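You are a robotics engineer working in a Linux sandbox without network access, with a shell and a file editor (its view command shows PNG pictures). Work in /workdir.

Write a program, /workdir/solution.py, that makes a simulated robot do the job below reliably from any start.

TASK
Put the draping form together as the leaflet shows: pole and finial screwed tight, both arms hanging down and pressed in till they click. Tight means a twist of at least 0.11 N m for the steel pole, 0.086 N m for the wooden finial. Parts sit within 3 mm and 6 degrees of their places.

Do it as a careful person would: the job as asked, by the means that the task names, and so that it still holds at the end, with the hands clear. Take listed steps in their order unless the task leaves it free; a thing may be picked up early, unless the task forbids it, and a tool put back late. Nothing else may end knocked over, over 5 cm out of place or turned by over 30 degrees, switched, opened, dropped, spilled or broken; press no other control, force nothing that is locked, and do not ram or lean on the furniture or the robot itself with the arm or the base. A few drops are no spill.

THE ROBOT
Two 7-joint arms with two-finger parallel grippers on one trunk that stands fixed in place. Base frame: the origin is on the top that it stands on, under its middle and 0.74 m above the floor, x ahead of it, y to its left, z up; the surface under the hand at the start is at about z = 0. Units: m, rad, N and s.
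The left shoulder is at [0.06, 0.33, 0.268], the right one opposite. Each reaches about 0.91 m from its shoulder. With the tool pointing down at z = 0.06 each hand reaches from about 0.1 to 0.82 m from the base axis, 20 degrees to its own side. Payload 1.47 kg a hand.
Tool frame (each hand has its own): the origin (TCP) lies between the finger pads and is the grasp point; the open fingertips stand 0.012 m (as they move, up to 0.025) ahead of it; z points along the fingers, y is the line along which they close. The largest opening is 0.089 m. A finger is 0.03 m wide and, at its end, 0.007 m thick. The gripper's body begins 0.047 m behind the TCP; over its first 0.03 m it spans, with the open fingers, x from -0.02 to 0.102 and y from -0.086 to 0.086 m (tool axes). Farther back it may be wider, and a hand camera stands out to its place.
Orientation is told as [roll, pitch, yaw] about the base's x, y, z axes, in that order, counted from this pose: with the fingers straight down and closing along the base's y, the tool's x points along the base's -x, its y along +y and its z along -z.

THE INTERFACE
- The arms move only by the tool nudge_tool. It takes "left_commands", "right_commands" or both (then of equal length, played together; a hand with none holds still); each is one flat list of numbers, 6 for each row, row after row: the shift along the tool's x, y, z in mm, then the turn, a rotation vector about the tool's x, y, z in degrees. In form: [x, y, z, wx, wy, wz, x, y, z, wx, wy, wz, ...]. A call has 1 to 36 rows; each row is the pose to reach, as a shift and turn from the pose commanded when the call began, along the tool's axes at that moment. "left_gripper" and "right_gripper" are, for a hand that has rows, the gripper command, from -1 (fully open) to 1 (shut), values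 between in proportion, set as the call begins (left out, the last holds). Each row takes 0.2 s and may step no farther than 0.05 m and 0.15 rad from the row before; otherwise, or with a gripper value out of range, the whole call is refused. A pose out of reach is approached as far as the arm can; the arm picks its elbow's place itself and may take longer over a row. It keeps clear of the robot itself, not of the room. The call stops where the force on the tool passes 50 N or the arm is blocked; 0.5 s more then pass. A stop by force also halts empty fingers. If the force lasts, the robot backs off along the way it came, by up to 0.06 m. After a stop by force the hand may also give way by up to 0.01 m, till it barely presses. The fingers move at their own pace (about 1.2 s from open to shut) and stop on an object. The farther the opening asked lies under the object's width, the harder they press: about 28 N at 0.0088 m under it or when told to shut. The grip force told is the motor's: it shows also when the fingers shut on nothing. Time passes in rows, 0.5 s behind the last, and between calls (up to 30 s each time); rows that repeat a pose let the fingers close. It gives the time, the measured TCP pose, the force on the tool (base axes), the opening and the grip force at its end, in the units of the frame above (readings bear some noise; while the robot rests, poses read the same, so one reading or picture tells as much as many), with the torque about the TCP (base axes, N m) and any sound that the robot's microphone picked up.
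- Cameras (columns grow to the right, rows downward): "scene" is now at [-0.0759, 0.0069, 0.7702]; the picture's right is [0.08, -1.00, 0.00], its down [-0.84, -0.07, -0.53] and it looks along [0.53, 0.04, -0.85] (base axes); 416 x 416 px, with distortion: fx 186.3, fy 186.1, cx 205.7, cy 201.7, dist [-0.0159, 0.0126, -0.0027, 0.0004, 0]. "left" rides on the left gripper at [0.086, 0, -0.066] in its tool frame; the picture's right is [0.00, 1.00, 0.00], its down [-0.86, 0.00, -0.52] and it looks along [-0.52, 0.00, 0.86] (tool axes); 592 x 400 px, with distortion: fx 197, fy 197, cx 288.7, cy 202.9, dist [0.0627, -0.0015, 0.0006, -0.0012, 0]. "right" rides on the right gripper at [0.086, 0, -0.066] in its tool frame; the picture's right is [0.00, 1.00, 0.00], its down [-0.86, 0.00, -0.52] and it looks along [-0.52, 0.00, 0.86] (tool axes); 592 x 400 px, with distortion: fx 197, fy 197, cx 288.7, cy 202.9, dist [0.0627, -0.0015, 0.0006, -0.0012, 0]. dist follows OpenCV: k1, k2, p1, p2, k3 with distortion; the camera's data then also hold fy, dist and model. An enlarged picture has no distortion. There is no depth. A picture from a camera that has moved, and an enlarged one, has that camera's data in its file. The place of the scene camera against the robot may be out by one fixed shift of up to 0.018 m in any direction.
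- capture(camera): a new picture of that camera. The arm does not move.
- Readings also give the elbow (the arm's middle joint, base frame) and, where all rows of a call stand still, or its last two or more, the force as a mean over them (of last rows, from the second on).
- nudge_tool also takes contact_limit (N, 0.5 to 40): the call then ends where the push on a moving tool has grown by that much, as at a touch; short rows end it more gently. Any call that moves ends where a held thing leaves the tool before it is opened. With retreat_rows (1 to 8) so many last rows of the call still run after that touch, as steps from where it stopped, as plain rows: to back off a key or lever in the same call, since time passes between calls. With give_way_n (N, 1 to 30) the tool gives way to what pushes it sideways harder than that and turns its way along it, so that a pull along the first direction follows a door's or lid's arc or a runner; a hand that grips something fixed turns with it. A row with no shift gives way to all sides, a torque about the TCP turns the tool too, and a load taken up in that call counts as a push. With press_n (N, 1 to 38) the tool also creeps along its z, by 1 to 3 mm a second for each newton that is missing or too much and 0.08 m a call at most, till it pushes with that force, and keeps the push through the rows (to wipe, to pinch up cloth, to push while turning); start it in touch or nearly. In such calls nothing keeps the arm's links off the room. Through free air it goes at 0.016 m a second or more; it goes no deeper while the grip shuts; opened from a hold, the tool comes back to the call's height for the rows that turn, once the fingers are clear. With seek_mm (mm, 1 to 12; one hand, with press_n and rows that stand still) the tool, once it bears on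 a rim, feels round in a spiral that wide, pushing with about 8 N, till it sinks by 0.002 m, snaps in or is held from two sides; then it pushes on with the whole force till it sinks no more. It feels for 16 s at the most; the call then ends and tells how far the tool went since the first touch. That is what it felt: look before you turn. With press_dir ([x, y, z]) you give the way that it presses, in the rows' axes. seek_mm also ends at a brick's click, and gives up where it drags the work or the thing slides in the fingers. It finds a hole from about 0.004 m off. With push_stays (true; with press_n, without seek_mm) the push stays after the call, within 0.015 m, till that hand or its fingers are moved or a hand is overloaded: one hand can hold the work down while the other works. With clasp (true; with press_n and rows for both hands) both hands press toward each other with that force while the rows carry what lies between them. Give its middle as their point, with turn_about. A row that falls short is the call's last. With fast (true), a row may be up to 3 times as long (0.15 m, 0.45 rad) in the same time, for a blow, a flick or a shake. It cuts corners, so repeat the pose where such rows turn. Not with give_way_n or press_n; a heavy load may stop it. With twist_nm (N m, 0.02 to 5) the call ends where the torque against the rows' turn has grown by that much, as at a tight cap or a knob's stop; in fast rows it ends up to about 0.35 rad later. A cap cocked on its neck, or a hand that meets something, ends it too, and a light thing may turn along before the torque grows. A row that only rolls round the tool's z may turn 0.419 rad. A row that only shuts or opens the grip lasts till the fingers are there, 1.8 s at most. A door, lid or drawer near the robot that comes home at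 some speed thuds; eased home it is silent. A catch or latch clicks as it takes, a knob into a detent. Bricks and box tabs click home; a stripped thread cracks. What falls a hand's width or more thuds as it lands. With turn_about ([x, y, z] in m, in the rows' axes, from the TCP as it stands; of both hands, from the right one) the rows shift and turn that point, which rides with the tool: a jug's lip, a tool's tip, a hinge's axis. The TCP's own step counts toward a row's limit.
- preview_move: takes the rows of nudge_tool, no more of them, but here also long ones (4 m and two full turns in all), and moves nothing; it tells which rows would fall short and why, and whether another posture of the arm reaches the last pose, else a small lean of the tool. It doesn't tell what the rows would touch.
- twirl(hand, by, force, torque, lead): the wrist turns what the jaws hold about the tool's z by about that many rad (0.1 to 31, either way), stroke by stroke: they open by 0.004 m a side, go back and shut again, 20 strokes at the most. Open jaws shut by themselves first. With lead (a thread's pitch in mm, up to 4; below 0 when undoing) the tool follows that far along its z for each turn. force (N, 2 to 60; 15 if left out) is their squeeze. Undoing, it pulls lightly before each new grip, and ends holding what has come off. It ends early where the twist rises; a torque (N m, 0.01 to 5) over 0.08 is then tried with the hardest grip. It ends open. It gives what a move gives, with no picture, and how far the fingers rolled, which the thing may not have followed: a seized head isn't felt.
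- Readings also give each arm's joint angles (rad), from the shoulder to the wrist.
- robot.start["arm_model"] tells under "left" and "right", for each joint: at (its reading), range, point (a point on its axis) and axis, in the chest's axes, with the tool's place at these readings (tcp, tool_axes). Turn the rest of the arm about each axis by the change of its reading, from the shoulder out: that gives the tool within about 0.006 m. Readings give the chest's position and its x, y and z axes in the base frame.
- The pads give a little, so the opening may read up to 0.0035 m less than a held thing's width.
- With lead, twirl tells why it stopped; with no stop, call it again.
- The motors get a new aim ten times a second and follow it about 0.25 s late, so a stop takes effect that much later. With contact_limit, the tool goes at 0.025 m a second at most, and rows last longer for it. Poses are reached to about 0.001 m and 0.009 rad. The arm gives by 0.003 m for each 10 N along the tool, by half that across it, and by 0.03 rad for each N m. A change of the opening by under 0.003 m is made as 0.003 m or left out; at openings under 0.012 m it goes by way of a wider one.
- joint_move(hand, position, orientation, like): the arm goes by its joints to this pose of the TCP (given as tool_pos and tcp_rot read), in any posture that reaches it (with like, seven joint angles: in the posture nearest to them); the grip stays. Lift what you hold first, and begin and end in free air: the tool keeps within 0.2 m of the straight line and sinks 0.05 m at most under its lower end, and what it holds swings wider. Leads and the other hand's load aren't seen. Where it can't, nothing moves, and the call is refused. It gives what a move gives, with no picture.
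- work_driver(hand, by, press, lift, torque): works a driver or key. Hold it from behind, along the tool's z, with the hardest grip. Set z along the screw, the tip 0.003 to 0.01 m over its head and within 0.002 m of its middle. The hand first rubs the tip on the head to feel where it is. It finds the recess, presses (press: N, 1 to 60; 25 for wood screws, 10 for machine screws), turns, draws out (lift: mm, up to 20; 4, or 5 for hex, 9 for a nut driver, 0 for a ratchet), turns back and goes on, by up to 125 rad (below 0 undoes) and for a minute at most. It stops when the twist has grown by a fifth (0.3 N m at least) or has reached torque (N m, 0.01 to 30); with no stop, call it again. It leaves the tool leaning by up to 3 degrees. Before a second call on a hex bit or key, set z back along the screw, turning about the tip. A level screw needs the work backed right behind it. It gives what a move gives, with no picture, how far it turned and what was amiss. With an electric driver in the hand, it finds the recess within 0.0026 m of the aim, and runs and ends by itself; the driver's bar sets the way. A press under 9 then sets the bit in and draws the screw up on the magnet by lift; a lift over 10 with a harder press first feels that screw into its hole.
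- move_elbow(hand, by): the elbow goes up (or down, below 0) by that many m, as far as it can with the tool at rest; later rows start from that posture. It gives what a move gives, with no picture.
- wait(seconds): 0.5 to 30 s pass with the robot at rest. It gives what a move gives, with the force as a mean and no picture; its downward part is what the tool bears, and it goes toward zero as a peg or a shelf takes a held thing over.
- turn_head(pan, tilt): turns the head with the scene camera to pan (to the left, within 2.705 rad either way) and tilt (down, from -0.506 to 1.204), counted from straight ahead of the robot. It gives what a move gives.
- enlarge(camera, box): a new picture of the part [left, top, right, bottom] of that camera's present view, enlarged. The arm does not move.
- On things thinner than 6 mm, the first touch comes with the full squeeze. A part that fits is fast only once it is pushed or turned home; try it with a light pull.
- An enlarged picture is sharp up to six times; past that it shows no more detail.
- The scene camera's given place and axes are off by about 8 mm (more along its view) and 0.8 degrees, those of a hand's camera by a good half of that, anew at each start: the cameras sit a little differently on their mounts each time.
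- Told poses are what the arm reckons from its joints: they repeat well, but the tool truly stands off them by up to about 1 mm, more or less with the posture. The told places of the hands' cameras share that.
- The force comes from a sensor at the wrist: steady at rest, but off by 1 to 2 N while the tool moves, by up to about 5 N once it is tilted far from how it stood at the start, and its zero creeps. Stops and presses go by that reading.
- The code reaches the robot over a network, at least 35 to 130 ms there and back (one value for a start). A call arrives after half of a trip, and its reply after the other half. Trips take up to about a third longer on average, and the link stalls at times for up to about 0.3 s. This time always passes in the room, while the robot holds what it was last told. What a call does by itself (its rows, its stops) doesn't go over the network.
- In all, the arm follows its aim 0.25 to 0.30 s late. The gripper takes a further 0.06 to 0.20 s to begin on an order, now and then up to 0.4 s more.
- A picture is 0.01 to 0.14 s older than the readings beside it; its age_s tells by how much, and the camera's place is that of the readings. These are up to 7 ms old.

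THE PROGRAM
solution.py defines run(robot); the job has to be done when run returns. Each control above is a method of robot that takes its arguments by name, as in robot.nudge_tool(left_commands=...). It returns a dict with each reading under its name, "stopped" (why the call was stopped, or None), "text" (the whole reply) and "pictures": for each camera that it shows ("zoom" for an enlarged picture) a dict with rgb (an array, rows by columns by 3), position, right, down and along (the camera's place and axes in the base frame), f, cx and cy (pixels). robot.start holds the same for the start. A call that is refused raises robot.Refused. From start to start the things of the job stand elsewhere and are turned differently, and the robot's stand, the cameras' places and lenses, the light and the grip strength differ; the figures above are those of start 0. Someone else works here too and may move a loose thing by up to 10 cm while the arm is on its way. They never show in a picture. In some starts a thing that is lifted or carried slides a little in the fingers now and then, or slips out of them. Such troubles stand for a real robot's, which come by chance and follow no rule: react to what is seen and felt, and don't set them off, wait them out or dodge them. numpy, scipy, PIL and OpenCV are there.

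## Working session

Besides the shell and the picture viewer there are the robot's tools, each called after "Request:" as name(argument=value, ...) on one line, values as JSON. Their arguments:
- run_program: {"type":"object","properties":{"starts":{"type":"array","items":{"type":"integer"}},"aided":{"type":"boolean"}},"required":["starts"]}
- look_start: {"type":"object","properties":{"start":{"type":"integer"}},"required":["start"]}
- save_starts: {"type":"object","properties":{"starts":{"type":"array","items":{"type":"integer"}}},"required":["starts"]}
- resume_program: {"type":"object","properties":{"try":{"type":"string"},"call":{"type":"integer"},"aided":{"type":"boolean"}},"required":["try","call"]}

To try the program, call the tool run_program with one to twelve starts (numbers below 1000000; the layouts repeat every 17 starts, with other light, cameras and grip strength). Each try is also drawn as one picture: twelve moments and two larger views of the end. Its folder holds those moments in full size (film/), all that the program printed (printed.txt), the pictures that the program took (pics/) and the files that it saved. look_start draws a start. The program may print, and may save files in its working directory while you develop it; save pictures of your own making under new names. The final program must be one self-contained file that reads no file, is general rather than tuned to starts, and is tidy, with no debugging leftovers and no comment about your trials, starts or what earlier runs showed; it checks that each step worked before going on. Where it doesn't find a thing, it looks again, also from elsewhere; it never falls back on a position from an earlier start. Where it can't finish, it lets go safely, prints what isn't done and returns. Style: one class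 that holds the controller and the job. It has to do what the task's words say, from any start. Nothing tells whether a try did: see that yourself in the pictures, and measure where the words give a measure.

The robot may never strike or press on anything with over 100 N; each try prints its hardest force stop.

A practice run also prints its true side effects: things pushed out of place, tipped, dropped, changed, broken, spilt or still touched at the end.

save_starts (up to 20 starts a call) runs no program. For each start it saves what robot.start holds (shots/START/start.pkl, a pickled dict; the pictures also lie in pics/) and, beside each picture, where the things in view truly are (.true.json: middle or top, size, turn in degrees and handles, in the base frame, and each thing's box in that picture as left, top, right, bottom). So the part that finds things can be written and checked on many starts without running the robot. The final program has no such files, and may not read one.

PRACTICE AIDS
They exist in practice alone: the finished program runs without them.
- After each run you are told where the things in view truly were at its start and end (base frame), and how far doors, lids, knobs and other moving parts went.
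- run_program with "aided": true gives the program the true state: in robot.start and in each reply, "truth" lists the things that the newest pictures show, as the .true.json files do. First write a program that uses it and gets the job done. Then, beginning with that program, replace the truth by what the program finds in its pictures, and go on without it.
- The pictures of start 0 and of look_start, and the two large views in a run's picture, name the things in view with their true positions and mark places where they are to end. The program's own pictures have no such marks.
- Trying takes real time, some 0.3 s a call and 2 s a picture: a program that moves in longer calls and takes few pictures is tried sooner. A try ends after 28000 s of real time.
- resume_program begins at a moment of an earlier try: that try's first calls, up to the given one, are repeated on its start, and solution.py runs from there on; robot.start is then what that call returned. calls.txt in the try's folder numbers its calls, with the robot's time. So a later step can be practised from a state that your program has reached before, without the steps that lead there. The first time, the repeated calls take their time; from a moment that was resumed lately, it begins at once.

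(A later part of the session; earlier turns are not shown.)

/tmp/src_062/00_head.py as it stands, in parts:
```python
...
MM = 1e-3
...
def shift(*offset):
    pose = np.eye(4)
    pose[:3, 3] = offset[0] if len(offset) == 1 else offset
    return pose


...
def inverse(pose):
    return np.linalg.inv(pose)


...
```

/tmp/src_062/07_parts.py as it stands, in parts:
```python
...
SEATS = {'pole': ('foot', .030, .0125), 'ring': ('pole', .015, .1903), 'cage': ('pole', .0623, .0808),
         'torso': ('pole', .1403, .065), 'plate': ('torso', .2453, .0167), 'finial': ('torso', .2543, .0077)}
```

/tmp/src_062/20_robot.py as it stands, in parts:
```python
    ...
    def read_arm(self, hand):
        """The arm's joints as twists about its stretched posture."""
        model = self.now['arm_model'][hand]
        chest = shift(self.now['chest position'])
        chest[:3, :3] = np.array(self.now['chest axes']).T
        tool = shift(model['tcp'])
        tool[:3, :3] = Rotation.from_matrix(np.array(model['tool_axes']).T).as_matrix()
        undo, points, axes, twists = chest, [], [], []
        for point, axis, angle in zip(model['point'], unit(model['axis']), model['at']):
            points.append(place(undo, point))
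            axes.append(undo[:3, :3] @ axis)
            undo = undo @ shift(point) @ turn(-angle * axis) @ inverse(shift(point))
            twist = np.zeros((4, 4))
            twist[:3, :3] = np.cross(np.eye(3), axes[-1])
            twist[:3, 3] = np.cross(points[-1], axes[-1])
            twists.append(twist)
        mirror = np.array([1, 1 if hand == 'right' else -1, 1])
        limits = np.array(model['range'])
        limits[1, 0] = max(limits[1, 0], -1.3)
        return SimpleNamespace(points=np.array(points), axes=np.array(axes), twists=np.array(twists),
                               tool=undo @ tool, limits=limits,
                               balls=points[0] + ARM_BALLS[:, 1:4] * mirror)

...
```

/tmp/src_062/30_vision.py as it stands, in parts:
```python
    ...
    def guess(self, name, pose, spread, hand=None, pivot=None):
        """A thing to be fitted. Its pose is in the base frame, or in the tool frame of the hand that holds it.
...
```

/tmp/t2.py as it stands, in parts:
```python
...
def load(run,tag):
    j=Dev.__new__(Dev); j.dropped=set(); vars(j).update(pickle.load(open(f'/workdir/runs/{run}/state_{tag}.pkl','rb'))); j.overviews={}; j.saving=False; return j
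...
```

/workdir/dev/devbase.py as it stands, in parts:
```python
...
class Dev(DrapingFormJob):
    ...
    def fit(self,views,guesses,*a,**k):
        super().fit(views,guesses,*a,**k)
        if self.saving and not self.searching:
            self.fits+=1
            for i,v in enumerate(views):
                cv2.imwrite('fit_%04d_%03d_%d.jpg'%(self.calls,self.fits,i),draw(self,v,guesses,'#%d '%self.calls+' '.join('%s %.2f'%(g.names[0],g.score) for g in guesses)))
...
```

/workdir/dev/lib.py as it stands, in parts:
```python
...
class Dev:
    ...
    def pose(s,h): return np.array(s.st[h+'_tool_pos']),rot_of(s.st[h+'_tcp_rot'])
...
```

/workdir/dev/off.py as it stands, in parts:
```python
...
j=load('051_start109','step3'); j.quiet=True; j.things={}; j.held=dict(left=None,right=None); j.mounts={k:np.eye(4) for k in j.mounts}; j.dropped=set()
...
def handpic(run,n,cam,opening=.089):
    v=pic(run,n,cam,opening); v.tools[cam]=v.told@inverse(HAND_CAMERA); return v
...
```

View /tmp/a.png

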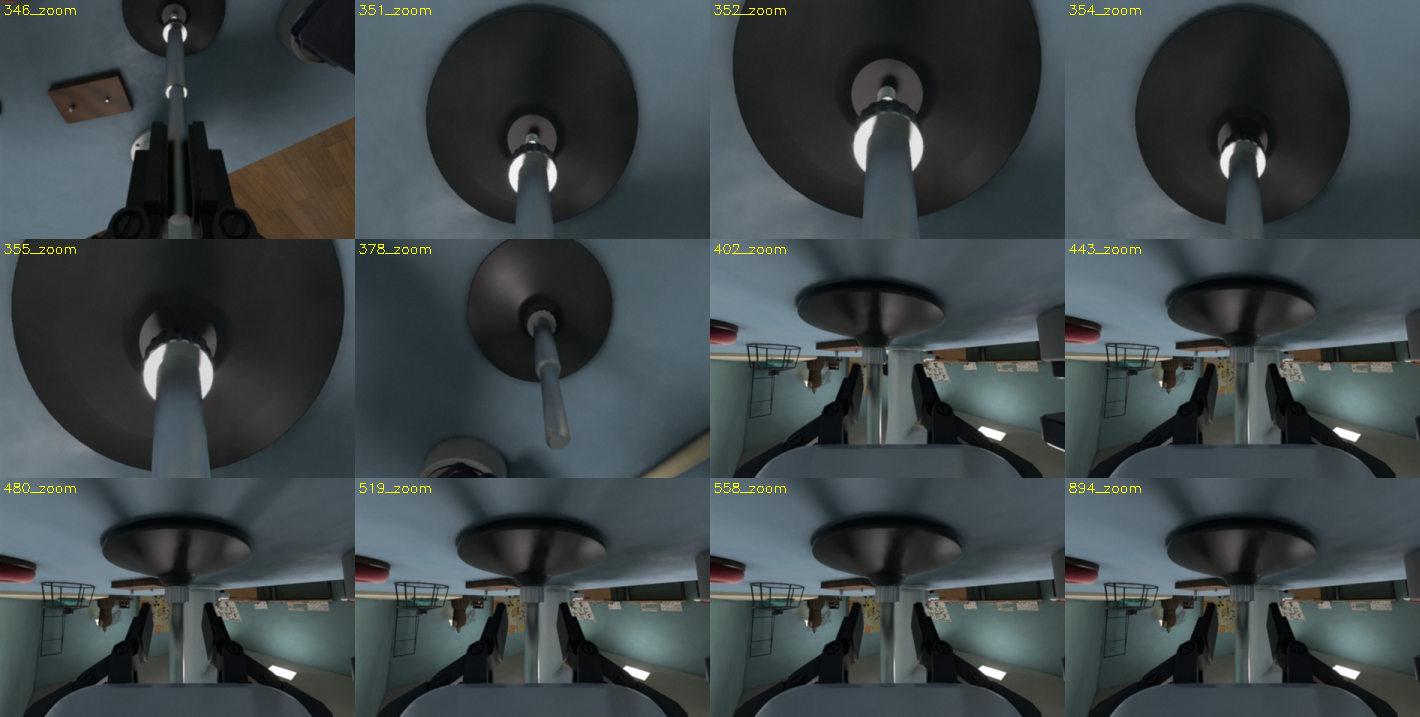

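```bash
cd /workdir; python3 - <<'E'
import cv2,numpy as np,json
P='runs/062_start125/pics/'
out=[]
for n in (402,443,480,519,558,596,635,676,712,749,784,822,859,894):
    im=cv2.imread(P+f'{n}_zoom.png'); p=json.load(open(P+f'{n}_zoom.json'))
    print(n,im.shape,p['position'],np.round(p['along'],3),round(p['f']),p['cx'],p['cy'])
    h,w=im.shape[:2]
    c=im[int(h*.36):int(h*.60),int(w*.42):int(w*.58)]
    c=cv2.resize(c,None,fx=3,fy=3,interpolation=cv2.INTER_CUBIC); c=np.clip(c*1.5,0,255).astype(np.uint8)
    cv2.putText(c,str(n),(3,15),0,.5,(0,255,255)); out.append(c)
out.append(out[-1]*0)
cv2.imwrite('/tmp/a.png',np.vstack([np.hstack(out[i:i+5]) for i in (0,5,10)]))
E
cat src/20_robot.py
```

```text
402 (399, 592, 3) [0.2088, -0.042, 0.0458] [-0.252  0.96  -0.119] 229 295.1 182.2
443 (399, 592, 3) [0.2212, -0.0366, 0.0465] [-0.253  0.96  -0.122] 229 293.7 182.2
480 (399, 592, 3) [0.2202, -0.0366, 0.0456] [-0.251  0.961 -0.117] 229 295.1 182.2
519 (399, 592, 3) [0.2209, -0.0362, 0.0457] [-0.257  0.959 -0.119] 229 295.1 182.2
558 (399, 592, 3) [0.2205, -0.0359, 0.0458] [-0.254  0.96  -0.12 ] 229 295.1 182.2
596 (399, 592, 3) [0.2206, -0.0365, 0.0457] [-0.255  0.96  -0.12 ] 229 295.1 182.2
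635 (399, 592, 3) [0.2205, -0.0362, 0.0461] [-0.255  0.96  -0.12 ] 229 295.1 182.2
676 (399, 592, 3) [0.221, -0.0355, 0.0458] [-0.255  0.959 -0.12 ] 229 294.2 182.2
712 (399, 592, 3) [0.2207, -0.0364, 0.0454] [-0.254  0.96  -0.117] 229 295.1 182.2
749 (399, 592, 3) [0.2211, -0.0359, 0.0455] [-0.254  0.96  -0.118] 229 294.2 182.2
784 (399, 592, 3) [0.2216, -0.0359, 0.0448] [-0.255  0.96  -0.118] 229 293.3 182.2
822 (399, 592, 3) [0.2203, -0.0365, 0.0451] [-0.254  0.96  -0.119] 229 294.6 182.2
859 (399, 592, 3) [0.2202, -0.0363, 0.0453] [-0.257  0.959 -0.118] 229 295.1 182.2
894 (399, 592, 3) [0.2203, -0.0365, 0.0452] [-0.258  0.959 -0.119] 229 295.1 182.2
    # ---- Talking to the robot ----

    def call(self, control, **arguments):
        reply = getattr(self.robot, control)(**arguments)
        self.now.update({key: value for key, value in reply.items() if key != 'pictures'})
        for hand, load in self.held.items():
            if load is not None and self.opening(hand) < 0.6 * self.girths[hand]:
                self.held[hand], self.aims[hand] = None, self.tool(hand)
                self.things[load[0]] = self.fallen(load[0], self.tool(hand) @ load[1])
                self.dropped.add(load[0])
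                raise Setback(f'the {load[0]} slipped out of the fingers')
        return reply

    def tool(self, hand):
        rotation = np.eye(4)
        rotation[:3, :3] = Rotation.from_euler('xyz', self.now[hand + '_tcp_rot']).as_matrix()
        return shift(self.now[hand + '_tool_pos']) @ rotation @ FINGERS_DOWN

    def joints(self, hand):
        return np.array(self.now[hand + '_joint angles'], float)

    def opening(self, hand):
        return self.now[hand + '_grip_width']

    def force(self, hand):
        return np.array(self.now[hand + '_force'], float)

    def nudge(self, hand, rows, **options):
        """Plays rows, given as poses in the tool's present frame, and keeps track of where the arm is aimed."""
        numbers = [np.r_[row[:3, 3] / MM, rotation_vector(row) / DEG] for row in rows]
        reply = self.call('nudge_tool', **{hand + '_commands': np.ravel(numbers).tolist()}, **options)
        self.aim_at(hand, self.aims[hand] @ rows[-1])
        if reply['stopped'] or 'press_n' in options:
            self.aims[hand][:3, 3] = self.tool(hand)[:3, 3]
        if reply['stopped'] and not options:
            raise Setback(f'the {hand} arm was stopped on its way')
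        return reply

    def aim_at(self, hand, pose):
        error = inverse(pose) @ self.tool(hand)
        near = np.linalg.norm(error[:3, 3]) < 0.03 and np.linalg.norm(rotation_vector(error)) < 0.025
        self.aims[hand] = pose.copy() if near else self.tool(hand)
        if np.linalg.norm(error[:3, 3]) > 0.004:
            self.aims[hand][:3, 3] = self.tool(hand)[:3, 3]

    def glide(self, hand, goal, step=0.02, rest=0, **options):
        """Moves the tool straight to a pose; the reply tells whether something stopped it."""
        way = inverse(self.aims[hand]) @ goal
        count = int(np.ceil(max(np.linalg.norm(way[:3, 3]) / step, np.linalg.norm(rotation_vector(way)) / 0.1, 1)))
        rows = [blend(np.eye(4), way, min(index / count, 1)) for index in range(1, count + rest + 1)]
        while True:
            reply = self.nudge(hand, rows[:36], **options)
            if len(rows) <= 36 or reply['stopped']:
                return reply
            rows = [inverse(rows[35]) @ row for row in rows[36:]]

    def slide(self, hand, offset, **options):
        """Shifts the tool by an offset in the base frame."""
        return self.glide(hand, shift(offset) @ self.aims[hand], **options)

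    def slide_both(self, offsets):
        """Shifts both tools at once, each by a small offset in the base frame."""
        reply = self.call('nudge_tool', **{
            hand + '_commands': np.r_[offset @ self.aims[hand][:3, :3] / MM, 0, 0, 0].tolist() * 2
            for hand, offset in offsets.items()})
        for hand, offset in offsets.items():
            self.aims[hand] = shift(offset) @ self.aims[hand]
        return reply

    def rest(self, hand):
        return self.nudge(hand, [np.eye(4)] * 2)

    def steer(self, hand, point, target, slack=0.5 * MM):
        """Brings a point that rides with the tool onto a target, as nearly as the friction in the joints allows."""
        for share in (1, 0.8, 0.6):
            error = target - place(self.tool(hand), point)
            if np.linalg.norm(error) < slack:
                break
            self.slide(hand, share * error, step=0.01, rest=1)

    def set_opening(self, hand, width):
        command = float(np.clip(1 - 2 * width / FULL_OPENING, -1, 1))
        return self.nudge(hand, [np.eye(4)], **{hand + '_gripper': command})

    # ---- Kinematics ----

    def read_arm(self, hand):
        """The arm's joints as twists about its stretched posture."""
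        model = self.now['arm_model'][hand]
        chest = shift(self.now['chest position'])
        chest[:3, :3] = np.array(self.now['chest axes']).T
        tool = shift(model['tcp'])
        tool[:3, :3] = Rotation.from_matrix(np.array(model['tool_axes']).T).as_matrix()
        undo, points, axes, twists = chest, [], [], []
        for point, axis, angle in zip(model['point'], unit(model['axis']), model['at']):
            points.append(place(undo, point))
            axes.append(undo[:3, :3] @ axis)
            undo = undo @ shift(point) @ turn(-angle * axis) @ inverse(shift(point))
            twist = np.zeros((4, 4))
            twist[:3, :3] = np.cross(np.eye(3), axes[-1])
            twist[:3, 3] = np.cross(points[-1], axes[-1])
            twists.append(twist)
        mirror = np.array([1, 1 if hand == 'right' else -1, 1])
        limits = np.array(model['range'])
        limits[1, 0] = max(limits[1, 0], -1.3)
        return SimpleNamespace(points=np.array(points), axes=np.array(axes), twists=np.array(twists),
                               tool=undo @ tool, limits=limits,
                               balls=points[0] + ARM_BALLS[:, 1:4] * mirror)

    def links(self, hand, postures):
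        """For each posture, how each link has moved from the stretched one; the last entry is the tool's pose."""
        arm = self.arms[hand]
        poses = np.empty((len(postures), 9, 4, 4))
        poses[:, 0] = np.eye(4)
        for joint, twist in enumerate(arm.twists):
            angle = postures[:, joint, None, None]
            poses[:, joint + 1] = poses[:, joint] @ (
                np.eye(4) + np.sin(angle) * twist + (1 - np.cos(angle)) * (twist @ twist))
        poses[:, 8] = poses[:, 7] @ arm.tool
        return poses

    def solve(self, hand, goals, postures, rounds):
        """Moves each posture to its goal; gives the postures, which of them arrived and how freely they move."""
        arm = self.arms[hand]
        postures, busy = postures.copy(), np.arange(len(postures))
        freedom = np.zeros(len(postures))
        for _ in range(rounds):
            poses = self.links(hand, postures[busy])
            tool = poses[:, 8]
            error = np.c_[goals[busy, :3, 3] - tool[:, :3, 3],
                          0.25 * rotation_vector(goals[busy, :3, :3] @ tool[:, :3, :3].transpose(0, 2, 1))]
            axes = np.einsum('njab,jb->nja', poses[:, :7, :3, :3], arm.axes)
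            points = np.einsum('njab,jb->nja', poses[:, :7, :3, :3], arm.points) + poses[:, :7, :3, 3]
            jacobian = np.concatenate([np.cross(axes, tool[:, None, :3, 3] - points), 0.25 * axes], axis=2)
            square = jacobian.transpose(0, 2, 1) @ jacobian
            done = np.linalg.norm(error, axis=1) < 3e-4
            if done.any():
                freedom[busy[done]] = np.sqrt(np.maximum(np.linalg.eigvalsh(square[done])[:, 0], 1e-12))
            busy = busy[~done]
            if not len(busy):
                break
            step = (jacobian[~done] @ np.linalg.solve(square[~done] + 4e-4 * np.eye(6), error[~done, :, None]))[..., 0]
            step *= np.minimum(1, 0.5 / np.abs(step).max(axis=1, keepdims=True))
            postures[busy] = np.clip(postures[busy] + step, arm.limits[:, 0] + 0.2, arm.limits[:, 1] - 0.2)
        return postures, freedom > 0, freedom

    def seeds(self, hand, goals, count):
        """Starting postures for each goal: the present one, the last one planned, and random ones with the elbow up."""
        arm = self.arms[hand]
        wrist = goals[:, :3, 3] - 0.25 * goals[:, :3, 2] - arm.points[0]
        seeds = self.random.uniform((-.9, -.8, -.9, .8, -2.8, -1.2, -2.8), (.9, .8, .9, 2.6, 2.8, 2.6, 2.8),
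                                    (len(goals), count, 7))
        seeds[:, :, 0] += np.arctan2(wrist[:, 1], wrist[:, 0])[:, None] * arm.axes[0, 2]
        seeds[:, 0], seeds[:, 1] = self.joints(hand), self.hints[hand]
        return seeds

    # ---- Keeping clear ----

    def hand_balls(self, opening, load=None):
        """Balls round the gripper in the tool frame, and which of them are meant to touch the work."""
        half, tip = opening / 2, fingertip_reach(opening)
        body = [ball for side in (-1, 1) for ball in (
            (0, side * (half + .009), tip - .05, .015), (0, side * (half * .5 + .022), -.046, .016),
            (0, side * (half * .72 + .044), -.05 - half * .3, .012))]
        fingers = [(x, side * (half + y), tip - z, radius) for side in (-1, 1) for x in (-.008, .008)
                   for y, z, radius in ((.004, .007, .007), (.007, .019, .009), (.007, .033, .009))]
        if load is not None:
            name, grip = load
            balls = np.array(self.kind(name).balls, float)
            fingers += np.c_[place(grip, balls[:, :3]), balls[:, 3]].tolist()
        balls = np.vstack([HAND_BALLS, body, fingers])
        return balls, np.arange(len(balls)) >= len(balls) - len(fingers)

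    def arm_balls(self, hand, postures, hand_balls):
        """Centres and radii of all balls of an arm, and the link of each."""
        link = np.r_[ARM_BALLS[:, 0].astype(int), np.full(len(hand_balls), 8)]
        poses = self.links(hand, postures)[:, link]
        local = np.vstack([self.arms[hand].balls, hand_balls[:, :3]])
        centres = np.einsum('nsab,sb->nsa', poses[..., :3, :3], local) + poses[..., :3, 3]
        return centres, np.r_[ARM_BALLS[:, 4], hand_balls[:, 3]], link

    def standing_balls(self, hand, posture=None, balls=None):
        """Centres and radii of an arm's balls, with its load, as it stands now or in the given posture."""
        posture = self.joints(hand) if posture is None else posture
        balls = self.hand_balls(self.opening(hand), self.held[hand])[0] if balls is None else balls
        centres, radii, _ = self.arm_balls(hand, posture[None], balls)
        return centres[0], radii

    def scenery(self, things=None):
        """All solids as arrays, the table last, with the name of the thing that each belongs to."""
        solids = [('room', solid) for solid in POST + self.walls]
        if self.lost:
            height = max(self.kind(name).points[:, 2].max() for name in self.lost) + 0.016
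            solids += [('unseen', box((.25, -.9, 0), (.9, .9, height))), ('unseen', box((.05, -.11, 0), (.9, .11, height)))]
        for name, pose in {**self.things, **(things or {})}.items():
            if pose is not None:
                solids += [(name, (pose @ local, half, rounding)) for local, half, rounding in self.kind(name).solids]
        solids.append(('table', box((-2, -2, -1), (2, 2, 0))))
        return SimpleNamespace(names=np.array([name for name, _ in solids]),
                               inward=np.array([inverse(solid[0])[:3] for _, solid in solids], np.float32),
                               halves=np.array([solid[1] for _, solid in solids], np.float32),
                               roundings=np.array([solid[2] for _, solid in solids], np.float32))

    @staticmethod
    def distances(points, scenery):
        """The distance of each point from each solid, below zero inside."""
        flat = np.asarray(points, np.float32).reshape(-1, 3)
        x, y, z = (np.abs(flat @ scenery.inward[:, axis, :3].T + scenery.inward[:, axis, 3]) - scenery.halves[:, axis]
                   for axis in range(3))
        side = np.sqrt(np.maximum(x, 0) ** 2 + np.maximum(y, 0) ** 2) + np.minimum(np.maximum(x, y), 0)
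        side -= scenery.roundings
        outside = np.sqrt(np.maximum(side, 0) ** 2 + np.maximum(z, 0) ** 2)
        return (outside + np.minimum(np.maximum(side, z), 0)).reshape(*np.shape(points)[:-1], -1)

    def situation(self, hand, opening=None, load='as now', touching=(), things=None, other='as now'):
        """What a hand has to keep clear of. Its fingers and load may touch the things named in touching.

        Other gives the balls of the other arm; None stands for as much of it as cannot get out of the way."""
        load = self.held[hand] if isinstance(load, str) else load
        balls, working = self.hand_balls(self.opening(hand) if opening is None else opening, load)
        scenery = self.scenery(things)
        return SimpleNamespace(
            hand=hand, balls=balls, working=working, scenery=scenery, close=bool(touching),
            allowed=100 * np.outer(working, np.isin(scenery.names, touching)).astype(np.float32),
            other=self.standing_balls(OTHER[hand]) if isinstance(other, str) else other or self.column(OTHER[hand]),
            meeting='hand' in touching, tall=any(name in TOP_HEAVY for name in (*touching[:1], *(load or ())[:1])))

    def column(self, hand):
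        """The balls round the part of an arm that stays where it is."""
        return self.arms[hand].balls[:4], ARM_BALLS[:4, 4]

    def hand_room(self, situation, tools):
        """The room that the gripper alone has to spare at each of these poses; the other arm's links get a wide berth."""
        balls, (others, radii), margin = situation.balls, situation.other, 0.002 if situation.close else 0.02
        centres = np.einsum('nab,sb->nsa', tools[:, :3, :3], balls[:, :3]) + tools[:, None, :3, 3]
        room = (self.distances(centres, situation.scenery) + situation.allowed).min(axis=2) - margin
        gaps = self.gaps(centres, others) - radii - np.where(radii > HAND_BALLS[:, 3].max(), 0.029, margin + 0.004)
        room = np.minimum(room, gaps.min(axis=2) + 100 * situation.working * situation.meeting)
        return (room - balls[:, 3]).min(axis=1)

    @staticmethod
    def gaps(first, second):
        square = (first ** 2).sum(-1)[..., None] + (second ** 2).sum(-1)[..., None, :]
        return np.sqrt(np.maximum(square - 2 * first @ np.swapaxes(second, -1, -2), 0))

    def room(self, situation, postures):
        """The room that the whole arm has to spare in each posture, beyond its safety margins."""
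        if len(postures) > 200:
            return np.concatenate([self.room(situation, postures[start:start + 200])
                                   for start in range(0, len(postures), 200)])
        centres, radii, link = self.arm_balls(situation.hand, postures, situation.balls)
        moving = np.flatnonzero((link >= 2) & (link < 8))
        room = self.distances(centres[:, moving], situation.scenery).min(axis=2) - 0.02
        gaps = self.gaps(centres[:, moving], situation.other[0]) - situation.other[1]
        room = np.minimum(room, gaps.min(axis=2) - 0.025)
        room = (room - radii[moving]).min(axis=1)
        inner = np.flatnonzero(link <= 5)
        apart = (link[:, None] - link[inner] >= 3) & ((link[:, None] > 5) | (link[inner] <= 1) | (link[:, None] == 5))
        margin = 0.02 + (link[:, None] == 8) * np.array([.009, .009, 0, 0, 0, -.015])[link[inner]]
        own = self.gaps(centres, centres[:, inner]) - radii[:, None] - radii[inner] - margin
        tools = self.links(situation.hand, postures)[:, 8]
        return np.minimum.reduce([room, own[:, apart].min(axis=1), self.hand_room(situation, tools)])

    # ---- Planning ----

    def rate(self, hand, tracks, situations, tries=14):
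        """Finds the best posture for each track, a row of tool poses with one situation for each.

        Gives the postures at the first pose and their costs, which are infinite where no posture can follow."""
        tracks = np.array(tracks)
        best, costs = np.zeros((max(len(tracks), 1), 7)), np.full(max(len(tracks), 1), np.inf)
        if not len(tracks):
            return best, costs
        rooms = np.min([self.hand_room(situation, tracks[:, index]) for index, situation in enumerate(situations)], 0)
        owner = np.flatnonzero(rooms > 0)
        if not len(owner):
            return best, costs
        tries = max(tries, 3 * tries // len(owner))
        postures, owner = self.seeds(hand, tracks[owner, 0], tries).reshape(-1, 7), np.repeat(owner, tries)
        first, worst = None, np.zeros(len(owner))
        limits = self.arms[hand].limits
        for index, situation in enumerate(situations):
            moved, fine, freedom = self.solve(hand, tracks[owner, index], postures, 15 if index else 40)
            if index:
                fine &= np.abs(moved - postures).max(axis=1) < 0.9
            room = np.full(len(owner), -1.0)
            if fine.any():
                room[fine] = self.room(situation, moved[fine])
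            slack = np.minimum(moved - limits[:, 0], limits[:, 1] - moved).min(axis=1)
            worst = np.maximum(worst, 2 * np.maximum(1 - room / 0.03, 0) ** 2 + 6 * np.maximum(0.6 - slack, 0)
                               + 60 * np.maximum(0.07 - freedom, 0) + np.maximum(np.abs(moved[:, 2]) - 1, 0)
                               + 1.5 * (moved[:, 5] < 0))
            keep = (room > 0) & (freedom > 0.02) & ~(situation.tall & (moved[:, 5] < 0.3))
            first = (moved if first is None else first)[keep]
            postures, owner, worst = moved[keep], owner[keep], worst[keep]
            if not len(owner):
                return best, costs
        total = worst + 0.15 * np.abs(first - self.joints(hand)) @ (1.5, 1.5, 1.5, 1, 1, 1, 0.5)
        for posture in self.shunned[hand]:
            total += 1.5 * (np.abs(postures - posture)[:, :6].max(axis=1) < 0.5)
        for index in np.argsort(-total):
            best[owner[index]], costs[owner[index]] = first[index], total[index]
        return best, costs

    def lean(self, hand, postures):
        """For each posture, the turn that would bring a load upright that must not swing in the fingers."""
        if self.held[hand] is None or self.held[hand][0] not in TOP_HEAVY or self.load_pose(hand)[2, 2] < 0.9:
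            return np.zeros((len(postures), 3))
        up = self.links(hand, postures)[:, 8, :3, :3] @ self.held[hand][1][:3, 2]
        return unit(np.cross(up, Z)) * np.arccos(np.clip(up[:, 2:], -1, 1))

    def levelled(self, hand, postures):
        """The nearest postures in which such a load hangs upright."""
        lean = self.lean(hand, postures)
        if not lean.any():
            return postures
        tools = self.links(hand, postures)[:, 8]
        tools[:, :3, :3] = Rotation.from_rotvec(lean).as_matrix() @ tools[:, :3, :3]
        return self.solve(hand, tools, postures, 6)[0]

    def find_path(self, situation, start, goal):
        """A free way through joint space, as a short list of postures; empty if there is none."""
        weights = np.array([0.7, 0.7, 0.55, 0.55, 0.35, 0.35, 0.15])
        ends = np.minimum(self.room(situation, np.array([start, goal])), 0) - 1e-4
        limits = self.arms[situation.hand].limits + (0.2, -0.2)

        def free_part(first, second):
            count = int(np.linalg.norm((second - first) * weights) / 0.015) + 2
            postures = self.levelled(situation.hand, first + np.linspace(0, 1, count)[1:, None] * (second - first))
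            least = sum(end * (np.linalg.norm((postures - posture) * weights, axis=1) < 0.12)
                        for end, posture in zip(ends, (start, goal)))
            blocked = np.flatnonzero((self.room(situation, postures) < least)
                                     | (np.abs(np.diff(postures, axis=0, prepend=[first])).max(axis=1) > 0.5)
                                     | (np.linalg.norm(self.lean(situation.hand, postures), axis=1) > 0.1))
            return postures[:max(blocked[0] - 1, 0)] if len(blocked) else postures, not len(blocked)

        def trace(tree, index):
            return [] if index < 0 else trace(tree, tree[index][1]) + [tree[index][0]]

        def grow(tree, target, longest):
            lengths = np.linalg.norm((np.array([node for node, _ in tree]) - target) * weights, axis=1)
            near = int(lengths.argmin())
            share = min(1, longest / max(lengths[near], 1e-9))
            postures, whole = free_part(tree[near][0], tree[near][0] + share * (target - tree[near][0]))
            if len(postures):
                tree.append((postures[-1], near))
            return len(postures) > 0, whole and share == 1

        if free_part(start, goal)[1]:
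            return [start, goal]
        trees = [(start, -1)], [(goal, -1)]
        for attempt in range(500):
            target = start + self.random.uniform() * (goal - start) + self.random.normal(0, 0.5 + attempt / 200, 7)
            tree, opposite = trees[attempt % 2], trees[1 - attempt % 2]
            if grow(tree, np.clip(target, *limits.T), 0.35)[0] and grow(opposite, tree[-1][0], 9)[1]:
                break
        else:
            return []
        path = trace(trees[0], len(trees[0]) - 1) + trace(trees[1], len(trees[1]) - 1)[::-1][1:]
        for _ in range(2):
            inner = [first + share * (second - first) for first, second in zip(path, path[1:])
                     for share in (0, 1 / 3, 2 / 3)]
            dense = [path[0], *self.levelled(situation.hand, np.array(inner[1:])), path[-1]]
            path, index = [dense[0]], 0
            while index < len(dense) - 1:
                index = next((far for far in range(len(dense) - 1, index + 1, -1)
                              if free_part(dense[index], dense[far])[1]), index + 1)
                path.append(dense[index])
            path.reverse()
        return path

    def legs(self, hand, first, second):
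        """Splits a joint move until the tool stays near the straight line, and its load upright, in each piece."""
        postures = first + np.linspace(0, 1, 13)[:, None] * (second - first)
        points = self.links(hand, postures)[:, 8, :3, 3]
        stray = np.linalg.norm(points - np.linspace(points[0], points[-1], 13), axis=1).max()
        sink = min(points[0, 2], points[-1, 2]) - points[:, 2].min()
        lean = np.linalg.norm(self.lean(hand, postures), axis=1)
        span = np.abs(second - first).max()
        if span < 0.15 or (stray < 0.1 and sink < 0.025 and span < 1.6 and lean.max() < max(lean[0], lean[-1]) + 0.05):
            return [second]
        middle = self.levelled(hand, postures[6:7])[0]
        return self.legs(hand, first, middle) + self.legs(hand, middle, second)

    def travel(self, hand, posture, goal=None):
        """Takes the arm round all obstacles to a posture; tells whether it got there."""
        for berth, insist in ((0.015, False), (0.04, False), (0.015, True), (0, True), (0, True)):
            situation = self.situation(hand)
            situation.scenery.roundings += berth
            path = self.find_path(situation, self.joints(hand), posture)
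            stops = [stop for first, second in zip(path, path[1:]) for stop in self.legs(hand, first, second)]
            if stops and all(self.swing(hand, stop, goal if stop is stops[-1] else None, insist) for stop in stops):
                return True
        return False

    def swing(self, hand, posture, pose, insist):
        """One joint move; tells whether the arm ended as planned. If it is refused, insisting makes it in short rows."""
        pose = self.links(hand, posture[None])[0, 8] if pose is None else pose
        try:
            reply = self.call('joint_move', hand=hand, position=pose[:3, 3].tolist(), like=posture.tolist(),
                              orientation=roll_pitch_yaw(pose @ FINGERS_DOWN))
        except self.robot.Refused:
            self.note('REFUSED', insist, self.joints(hand), posture)
            stops = np.linspace(self.joints(hand), posture, int(np.abs(posture - self.joints(hand)).max() / 0.15) + 2)[1:]
            return insist and all(self.arrived(hand, stop, self.glide(hand, tool, step=0.03))
                                  for stop, tool in zip(stops, [*self.links(hand, stops)[:-1, 8], pose]))
        self.aim_at(hand, pose)
        return self.arrived(hand, posture, reply)

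    def arrived(self, hand, posture, reply):
        """Whether a move through free air has left the whole arm where it was planned to be."""
        self.berths[hand] = self.aims[hand].copy(), self.joints(hand)
        planned, reached = (self.standing_balls(hand, angles)[0] for angles in (posture, None))
        self.note(*(('STRAYED', reply['stopped'], posture, self.joints(hand)) * bool(reply['stopped'] or np.abs(planned - reached).max() > 0.03)))
        if reply['stopped']:
            raise Setback(f'the {hand} arm was stopped on its way')
        return np.abs(planned - reached).max() < 0.03

    def go_to_best(self, hand, tracks, situations, penalties=0):
        """Travels to the first pose of the cheapest track that can be reached and gives its index, or None."""
        postures, costs = self.rate(hand, tracks, situations, 14 if len(tracks) > 60 else 28)
        costs = costs + penalties
        self.note('  best', hand, len(costs), np.isfinite(costs).sum(), costs.min(), postures[costs.argmin()])
        for index in np.argsort(costs)[:5]:
            if np.isfinite(costs[index]) and self.travel(hand, postures[index], tracks[index][0]):
                return index
        return None

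    def track_balls(self, hand, tracks, situations, penalties=0, tries=28):
        """The cost of following the cheapest of the tracks, and the balls of the arm all along it."""
        postures, costs = self.rate(hand, tracks, situations, tries)
        best = np.argmin(costs + penalties)
        if not np.isfinite(costs[best]):
            return np.inf, self.column(hand)
        self.hints[hand] = postures[best]
        postures = self.solve(hand, np.array(tracks[best]), np.tile(postures[best], (len(situations), 1)), 30)[0]
        centres, radii, _ = self.arm_balls(hand, postures, situations[-1].balls)
        return (costs + penalties)[best], (centres.reshape(-1, 3), np.tile(radii, len(postures)))

    def approach(self, hand, tracks, situations, penalties=0):
        """Like go_to_best, after the other hand has made way."""
        if not len(tracks):
            return None
        for situation in situations:
            situation.other = self.column(OTHER[hand])
        cost, balls = self.track_balls(hand, tracks, situations, penalties)
        if not np.isfinite(cost):
            return None
        self.park(OTHER[hand], balls)
        for situation in situations:
            situation.other = self.standing_balls(OTHER[hand])
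        return self.go_to_best(hand, tracks, situations, penalties)
```

View /tmp/a.png

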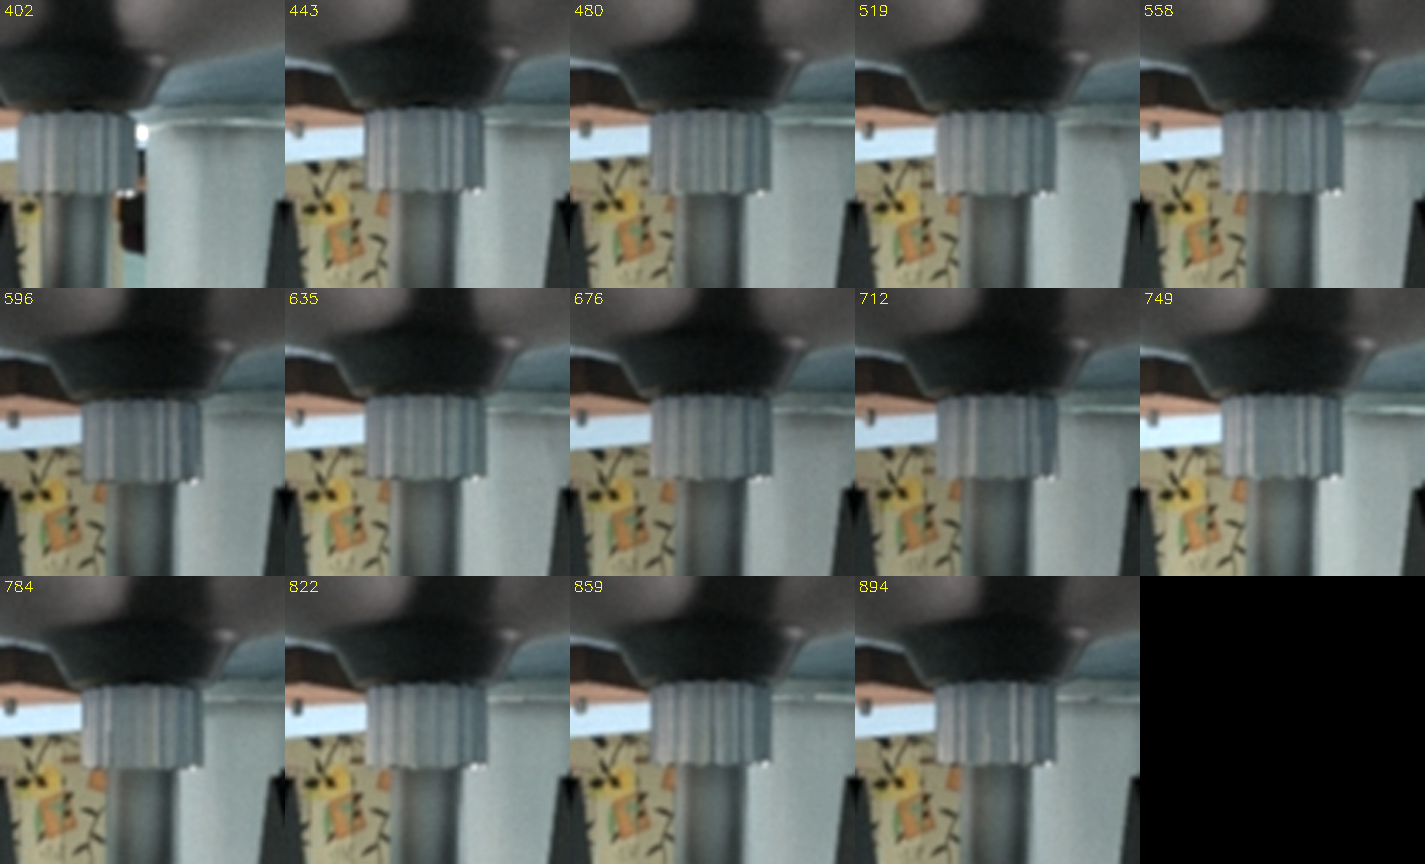

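```bash
cd /workdir; python3 dev/build.py dev/devbase.py dev/e8.py >/dev/null; grep -n "THREADS\|^SEATS\|POLE_SHOULDER" src/0*.py; cat > dev/t25.py <<'E'
exec(open('dev/off.py').read())
run='062_start125'
for n in (402,443,480,519,558,596,635,676,712,749,784,822,859,894):
    v=handpic(run,n,'left',.047)
    f=j.guess('foot',shift(.188,.089,0),(4,4,3,1,1,0)); j.fit([v],[f],(20,14,8,4,2.5))
    p=j.guess('pole',f.pose@shift(0,0,SEATS['pole'][1]),(.5,.5,3,.3,.3,0)); j.fit([v],[p],(8,4,2.5))
    print(n,round(f.score,2),np.round(f.pose[:3,3]/MM,1),round(p.score,2),np.round((inverse(f.pose)@p.pose)[:3,3]/MM-[0,0,SEATS['pole'][1]/MM],2))
E
python3 - < dev/t25.py; cat src/07_parts.py | sed -n 1,176p
```

```text
src/07_parts.py:169:POLE_SHOULDER = 0.1095
src/07_parts.py:170:THREADS = {'pole': 0.0034, 'finial': 0.006}
src/07_parts.py:173:SEATS = {'pole': ('foot', .030, .0125), 'ring': ('pole', .015, .1903), 'cage': ('pole', .0623, .0808),
402 0.53 [187.3  94.3  -4.2] 0.62 [-0.03  0.09  3.87]
443 0.48 [187.7  94.2  -4.2] 0.43 [0.01 0.03 1.43]
480 0.52 [187.1  94.   -3.8] 0.52 [-0.05  0.06  0.91]
519 0.49 [187.2  94.   -3.8] 0.39 [0.1  0.1  2.01]
558 0.5 [187.1  94.1  -4.1] 0.44 [0.11 0.11 1.82]
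596 0.53 [187.4  93.7  -3.5] 0.38 [-0.03 -0.    0.56]
635 0.51 [186.9  94.3  -3.9] 0.49 [0.19 0.15 3.09]
676 0.51 [186.4  94.3  -4. ] 0.52 [0.04 0.11 2.97]
712 0.51 [186.9  94.4  -4.1] 0.5 [0.21 0.14 2.87]
749 0.47 [187.4  94.7  -4.1] 0.38 [-0.14  0.02  2.94]
784 0.52 [186.8  94.7  -4.2] 0.44 [0.06 0.09 2.77]
822 0.51 [186.6  94.3  -4.2] 0.5 [-0.08  0.05  2.65]
859 0.51 [186.5  94.1  -4.2] 0.47 [-0.    0.08  2.54]
894 0.45 [187.1  94.1  -4.2] 0.44 [-0.25 -0.03  2.47]
def rod(start, end, radius):
    start, end = np.array(start, float), np.array(end, float)
    length = np.linalg.norm(end - start)
    return lathe([(radius, 0), (radius, length)], frame(start * MM, end - start, (.3, 1, 0)), sides=6, crease=np.pi)


def hoop(radius, height, across, upward, sides=32):
    angles = np.arange(10) * np.pi / 4
    return lathe(np.c_[radius + across * np.cos(angles), height + upward * np.sin(angles)], sides=sides, crease=np.pi)


def torso_body():
    """The torso's skin: oval sections with the bust on the side of -y."""
    angles = np.arange(36) * np.pi / 18
    rings = []
    for z, width, depth in (
            (0, 0, 0), (0, 55.8, 39.4), (20, 57.7, 40.7), (40, 54.2, 37.9), (60, 48.1, 33.3), (85, 39.8, 27.1),
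            (100, 40.1, 27.8), (120, 44.5, 31), (131, 46.9, 32.6), (142, 48.8, 34.2), (153, 50.2, 34.9),
            (165, 51.7, 32.9), (185, 52.3, 26.4), (200, 50.8, 21.5), (209, 39, 18.6), (215, 24.6, 18.4),
            (221, 18, 17.9), (230, 17.3, 17.3), (245.3, 17, 17), (245.3, 0, 0)):
        x, y = width * np.cos(angles), depth * np.sin(angles)
        bust = 12.6 * np.exp(-((np.abs(x) - 20.2) / 14.75) ** 2 - ((z - 142.7) / 17.55) ** 2)
        rings.append(np.c_[x, y - bust * (y < 0), np.full(len(x), z)] * MM)
    return loft(rings, 50 * DEG)


def circle_of_balls(count, distance, height, radius):
    return [(*(distance * heading(2 * np.pi * index / count) + height * Z), radius) for index in range(count)]


def part(skins, solids, balls=(), colour='steel', grain=3, rests=(np.eye(4),), period=360):
    """A thing: its looks, its solids for keeping clear of it, and balls round it for when it is carried.

    The grain is how finely it is searched for, in mm. It can come to rest in the attitudes of rests, and
    upright it looks the same again after a turn by the period, in degrees."""
    skin = joined(*skins)
    points = np.unique(skin.triangles.reshape(-1, 3).round(4), axis=0)
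    first, second, third = skin.triangles.transpose(1, 0, 2)
    areas = np.linalg.norm(np.cross(second - first, third - first), axis=1)
    random = np.random.default_rng(0)
    chosen = skin.triangles[random.choice(len(areas), 48, p=areas / areas.sum())]
    middle = (points.min(axis=0) + points.max(axis=0)) / 2
    return SimpleNamespace(
        skin=skin, solids=solids, balls=balls, colour=colour, grain=grain * MM, rests=rests, period=period * DEG,
        points=points, middle=middle, radius=np.linalg.norm(points - middle, axis=1).max(),
        samples=np.einsum('nk,nka->na', random.dirichlet((1, 1, 1), 48), chosen))


def tipped(*angles):
    return [turn(Y * angle * DEG) for angle in angles]


# Colours as the logarithms of red over green, blue over green and green, less those of the table; and their spreads.
COLOURS = {
    'table': ((0, 0, -.1), (.055, .035, .45)), 'linen': ((.21, -.28, .1), (.11, .06, .45)),
    'paper': ((.21, -.14, .35), (.055, .04, .3)), 'wood': ((.47, -.36, -.55), (.12, .14, .55)),
    'brass': ((.44, -1.15, -.1), (.14, .28, .7)), 'velvet': ((1.05, 0, -.85), (.25, .13, .5)),
    'iron': ((.15, -.1, -1), (.07, .06, .4)), 'steel': ((.1, -.06, -.4), (.1, .07, .7))}

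TABLE_SIZE = np.array([1.4, 0.85])
LEAN = shift(0, -.0965, .007) @ turn(-X * 30 * DEG)
SOCKETS = [turn(Z * side) @ frame((.064, 0, .186), -X, Y) for side in (0, np.pi)]
LIMB = shift(0, 0, -.0129) @ turn(Y * 86.8 * DEG)
PARTS = {
    'foot': part(
        [lathe([(0, 0), (69.5, 0), (69.5, 6.5), (46.3, 13.6), (20.6, 18.4), (18.3, 22.2), (15.1, 29.7), (0, 29.7)],
               sides=48, crease=50 * DEG), lathe([(4, 29.7), (4, 39), (3, 42.5), (0, 42.5)], sides=16, crease=50 * DEG)],
        [cylinder(0, .012, .07), cylinder(0, .018, .05), cylinder(0, .043, .02)], colour='iron', grain=5, period=0),
    'pole': part(
        [lathe([(0, 0), (12.4, 0), (12.4, 15), (7.5, 15), (7.5, 124.5), (5, 124.5), (5, 202.8), (3.5, 205.3), (0, 205.3)],
               sides=24, crease=50 * DEG)],
        [cylinder(0, .015, .0125), cylinder(0, .125, .0075), cylinder(0, .206, .005)],
        [(0, 0, .01, .014)] + [(0, 0, z, .009) for z in np.arange(.035, .2, .02)], rests=tipped(0, 92.3), period=0),
    'ring': part(
        [lathe([(9, 7), (9, 0), (27.1, 0), (27.1, 7), (9, 7)]), hoop(18.1, 13.4, 9.4, 10.9)],
        [cylinder(0, .024, .0275)], circle_of_balls(8, .016, .012, .013), 'velvet', rests=tipped(0, 86.5, 180), period=0),
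    'cage': part(
        [lathe([(5.6, 70), (5.6, 62.2), (12.1, 62.2), (12.1, 78), (6.8, 78), (5.6, 76.8), (5.6, 70)],
               sides=24, crease=40 * DEG),
         hoop(46.6, 57.5, 2, 2), hoop(56.8, 1.9, 2, 2)]
        + [rod(inner * heading(angle) + high * Z, outer * heading(angle) + low * Z, 1.9)
           for angle in np.arange(6) * np.pi / 3
           for inner, high, outer, low in ((11, 66.2, 46.6, 57.5), (46.6, 57.5, 56.8, 1.9))],
        [cylinder(0, .03, .059), cylinder(0, .062, .053), cylinder(0, .078, .0125)],
        circle_of_balls(10, .041, .014, .02) + circle_of_balls(8, .033, .046, .02), period=60),
    'plate': part(
        [lathe([(3.5, 4), (3.5, 0), (18.6, 0), (16.5, 8.3), (15.8, 9), (4.1, 9), (3.5, 8.4), (3.5, 4)], crease=35 * DEG)],
        [cylinder(0, .009, .0187)], circle_of_balls(6, .012, .005, .008), 'brass', 2, tipped(0, 180), 0),
    'finial': part(
        [lathe([(3.4, 8), (3.4, 1), (4.1, 0), (9, 0), (9.6, .6), (7, 10.1), (12, 16), (13.55, 23.1), (11.6, 31.1),
                (7, 35.5), (3.85, 38.6), (2, 41.3), (0, 41.8)], crease=42 * DEG)],
        [cylinder(0, .042, .007), cylinder(0, .01, .0096), cylinder(.014, .034, .0136)],
        [(0, 0, .006, .011), (0, 0, .025, .017)], 'wood', 2, tipped(0, 80, 133), 0),
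    'torso': part(
        [torso_body(), lathe([(2.9, 245.3), (2.9, 260.5), (1.6, 262), (0, 262)], sides=12, crease=60 * DEG)]
        + [lathe([(0, 8), (4.25, 8), (4.25, 1), (5, 0), (13.6, 0), (14.2, 2), (16.5, 8), (16.5, 22)], socket)
           for socket in SOCKETS],
        [(shift(0, 0, .03), (.017, 0, .03), .041), (shift(0, 0, .09), (.014, 0, .03), .033),
         (shift(0, -.005, .145), (.014, 0, .027), .041), (shift(0, 0, .191), (.042, 0, .02), .028),
         cylinder(.2, .246, .0185), cylinder(.24, .262, .003)],
        [(x, 0, z, radius) for side in (-1, 1) for x, z, radius in (
            (side * .02, .04, .042), (side * .012, .09, .033), (side * .015, .14, .045), (side * .04, .187, .03))]
        + [(0, 0, .232, .023)] + [(1.7 * x, y, z, r) for x, y, z, r in circle_of_balls(8, .024, .014, .018)],
        'linen', 6, [turn(X * angle * DEG) for angle in (0, -92.5, 88.4)]),
    'arm': part(
        [lathe([(0, -169), (6.85, -169), (9.6, -130), (10.75, -105), (10.5, -85), (12.05, -45), (13.2, -15), (13.4, 2),
                (12.8, 5.5), (11.5, 9), (7.9, 13.2), (4.3, 15.2), (0, 15.9)], LIMB, sides=24, crease=50 * DEG),
         lathe([(10.8, -4.1), (10.8, 0), (4, 0), (4, 7.7), (2.8, 9.1), (0, 9.1)], sides=20, crease=50 * DEG)],
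        [cylinder(-.085, .016, .0133, LIMB), cylinder(-.169, -.085, .011, LIMB), cylinder(-.004, .009, .006)],
        [(*place(LIMB, (0, 0, z)), .014) for z in np.linspace(-.16, .003, 9)] + [(0, 0, .003, .008)], 'linen', 5,
        [turn(Y * -2.1 * DEG) @ turn(X * roll * DEG) @ turn(Y * 3.2 * DEG) for roll in (-30, 30)]),
    'block': part([slab((-60, -35, 0), (60, 35, 16))],
                  [box((-.06, -.035, 0), (.06, .035, .0145)), box((-.04, -.01, 0), (.045, .01, .03))],
                  colour='wood', grain=4, period=180),
    'leaflet': part([slab((-210, 0, 0), (210, 4, 297), LEAN), slab((-210, -90, 0), (210, 96, 3))],
                    [box((-.215, -.008, -.01), (.215, .02, .3), LEAN), box((-.215, -.02, 0), (.215, .1, .13))],
                    colour='paper', grain=14),
    'outline': SimpleNamespace(solids=[cylinder(0, .39, .072), cylinder(0, .47, .02)]),
}
THINGS = ('foot', 'leaflet', 'torso', 'block', 'pole', 'cage', 'ring', 'finial', 'plate', 'arm 1', 'arm 2')
ORDER = ('pole', 'ring', 'cage', 'torso', 'plate', 'finial', 'arm 1', 'arm 2')
TOP_HEAVY = ('pole', 'torso')
VANTAGES = (('scene', None), ('left', (.2, .08, 0)), ('left', (.25, .32, 0)), ('left', (.45, .1, 0)),
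            ('right', (.2, -.15, 0)), ('right', (.45, -.25, 0)))

# Where a part that lies on its side is held to tip it up: height along its axis, width, and depth behind the fingertips.
TIPPING = {'finial': (.023, .027, .006), 'pole': (.08, .015, .005), 'ring': (.012, .054, .008), 'plate': (.004, .036, .005),
           'torso': (.245, .037, .01)}

AROUND = np.arange(24) * np.pi / 12


def grip(height, width, depth, tilt=0, aside=0, turns=AROUND, penalty=0, at=np.eye(4), moves=()):
    """Ways to hold a thing, from all the sides in turns, at a point that lies depth behind the fingertips.

    The hand leans by tilt, camera up if that is positive; aside moves the point along the pads to their lower edge.
    Moves are changes of pose that the hand has to be able to make from there."""
    tool = shift(0, 0, height) @ FINGERS_DOWN @ turn(Y * tilt * DEG) @ shift(
        aside * np.sign(tilt), 0, depth - fingertip_reach(width))
    return SimpleNamespace(tools=np.array([at @ turn(Z * angle) @ tool for angle in turns]), width=width, penalty=penalty,
                           moves=moves)


GRIPS = {
    'pole': [grip(.2053, .010, .038)],
    'collar': [grip(.0105, .025, .005, tilt, .009) for tilt in (-42, -52, 60, 72)],
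    'ring': [grip(.012, .054, .006, -41, .006), grip(.012, .054, .006, 61, .004)],
    'cage': [grip(.0735, .024, .0045, tilt, .008, AROUND[::4]) for tilt in (35, -35, 50)],
    'torso': [grip(.2453, .034, .022)] + [grip(.235, .034, .010, tilt, .004, penalty=1) for tilt in (30, -30)],
    'plate': [grip(.009, .036, .0075)] + [grip(.0045, .036, .001, tilt, .011, penalty=8) for tilt in (25, -25, 40, -40)],
    'finial': [grip(.023, .027, .015)],
    'stop': [grip(.187, 0, 0, side * tilt, -.015 * (tilt < 90), [np.pi * (side < 0)],
                  at=turn(Z * angle) @ shift(.049, 0, 0))
             for tilt in (50, 70, 90) for side in (1, -1) for angle in AROUND if abs(np.sin(angle)) > 0.7],
    'neck': [grip(.2453 - abs(tilt) * 6e-5, .037, .011, tilt, turns=np.array([-90, 90]) * DEG + skew * DEG,
                  penalty=abs(skew) / 15)
             for tilt in (0, 30, -30, 55, -55, 80, -80) for skew in (0, 15, -15, 30, -30)],
    'shoulder': [grip(-.003, .026, .007, side * tilt, -.005 * np.cos(tilt * DEG), [np.pi * (side < 0)], (90 - tilt) / 20,
                      at=frame((0, 0, -.0129), X, Y)) for tilt in (90, 70, 50) for side in (1, -1)],
    'limb': [grip(0, .023, .008, turns=[0], at=shift(place(LIMB, (0, 0, -.08))))],
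}

# For a disc that lies upside down: how one hand picks it up, and how the other takes it over from the far side.
TURNOVERS = {'ring': (grip(.012, .054, .009, at=shift(0, 0, .024) @ turn(X * np.pi)),
                      grip(.012, .054, .009, turns=[np.pi / 2])),
             'plate': (grip(.009, .036, .0075, at=shift(0, 0, .009) @ turn(X * np.pi)),
                       grip(.009, .036, .0075, turns=[np.pi / 2]))}

POLE_SHOULDER = 0.1095
THREADS = {'pole': 0.0034, 'finial': 0.006}

# For each part of the stack: what it sits on and how high, and how far above its seat it meets that part's tip.
SEATS = {'pole': ('foot', .030, .0125), 'ring': ('pole', .015, .1903), 'cage': ('pole', .0623, .0808),
         'torso': ('pole', .1403, .065), 'plate': ('torso', .2453, .0167), 'finial': ('torso', .2543, .0077)}
```

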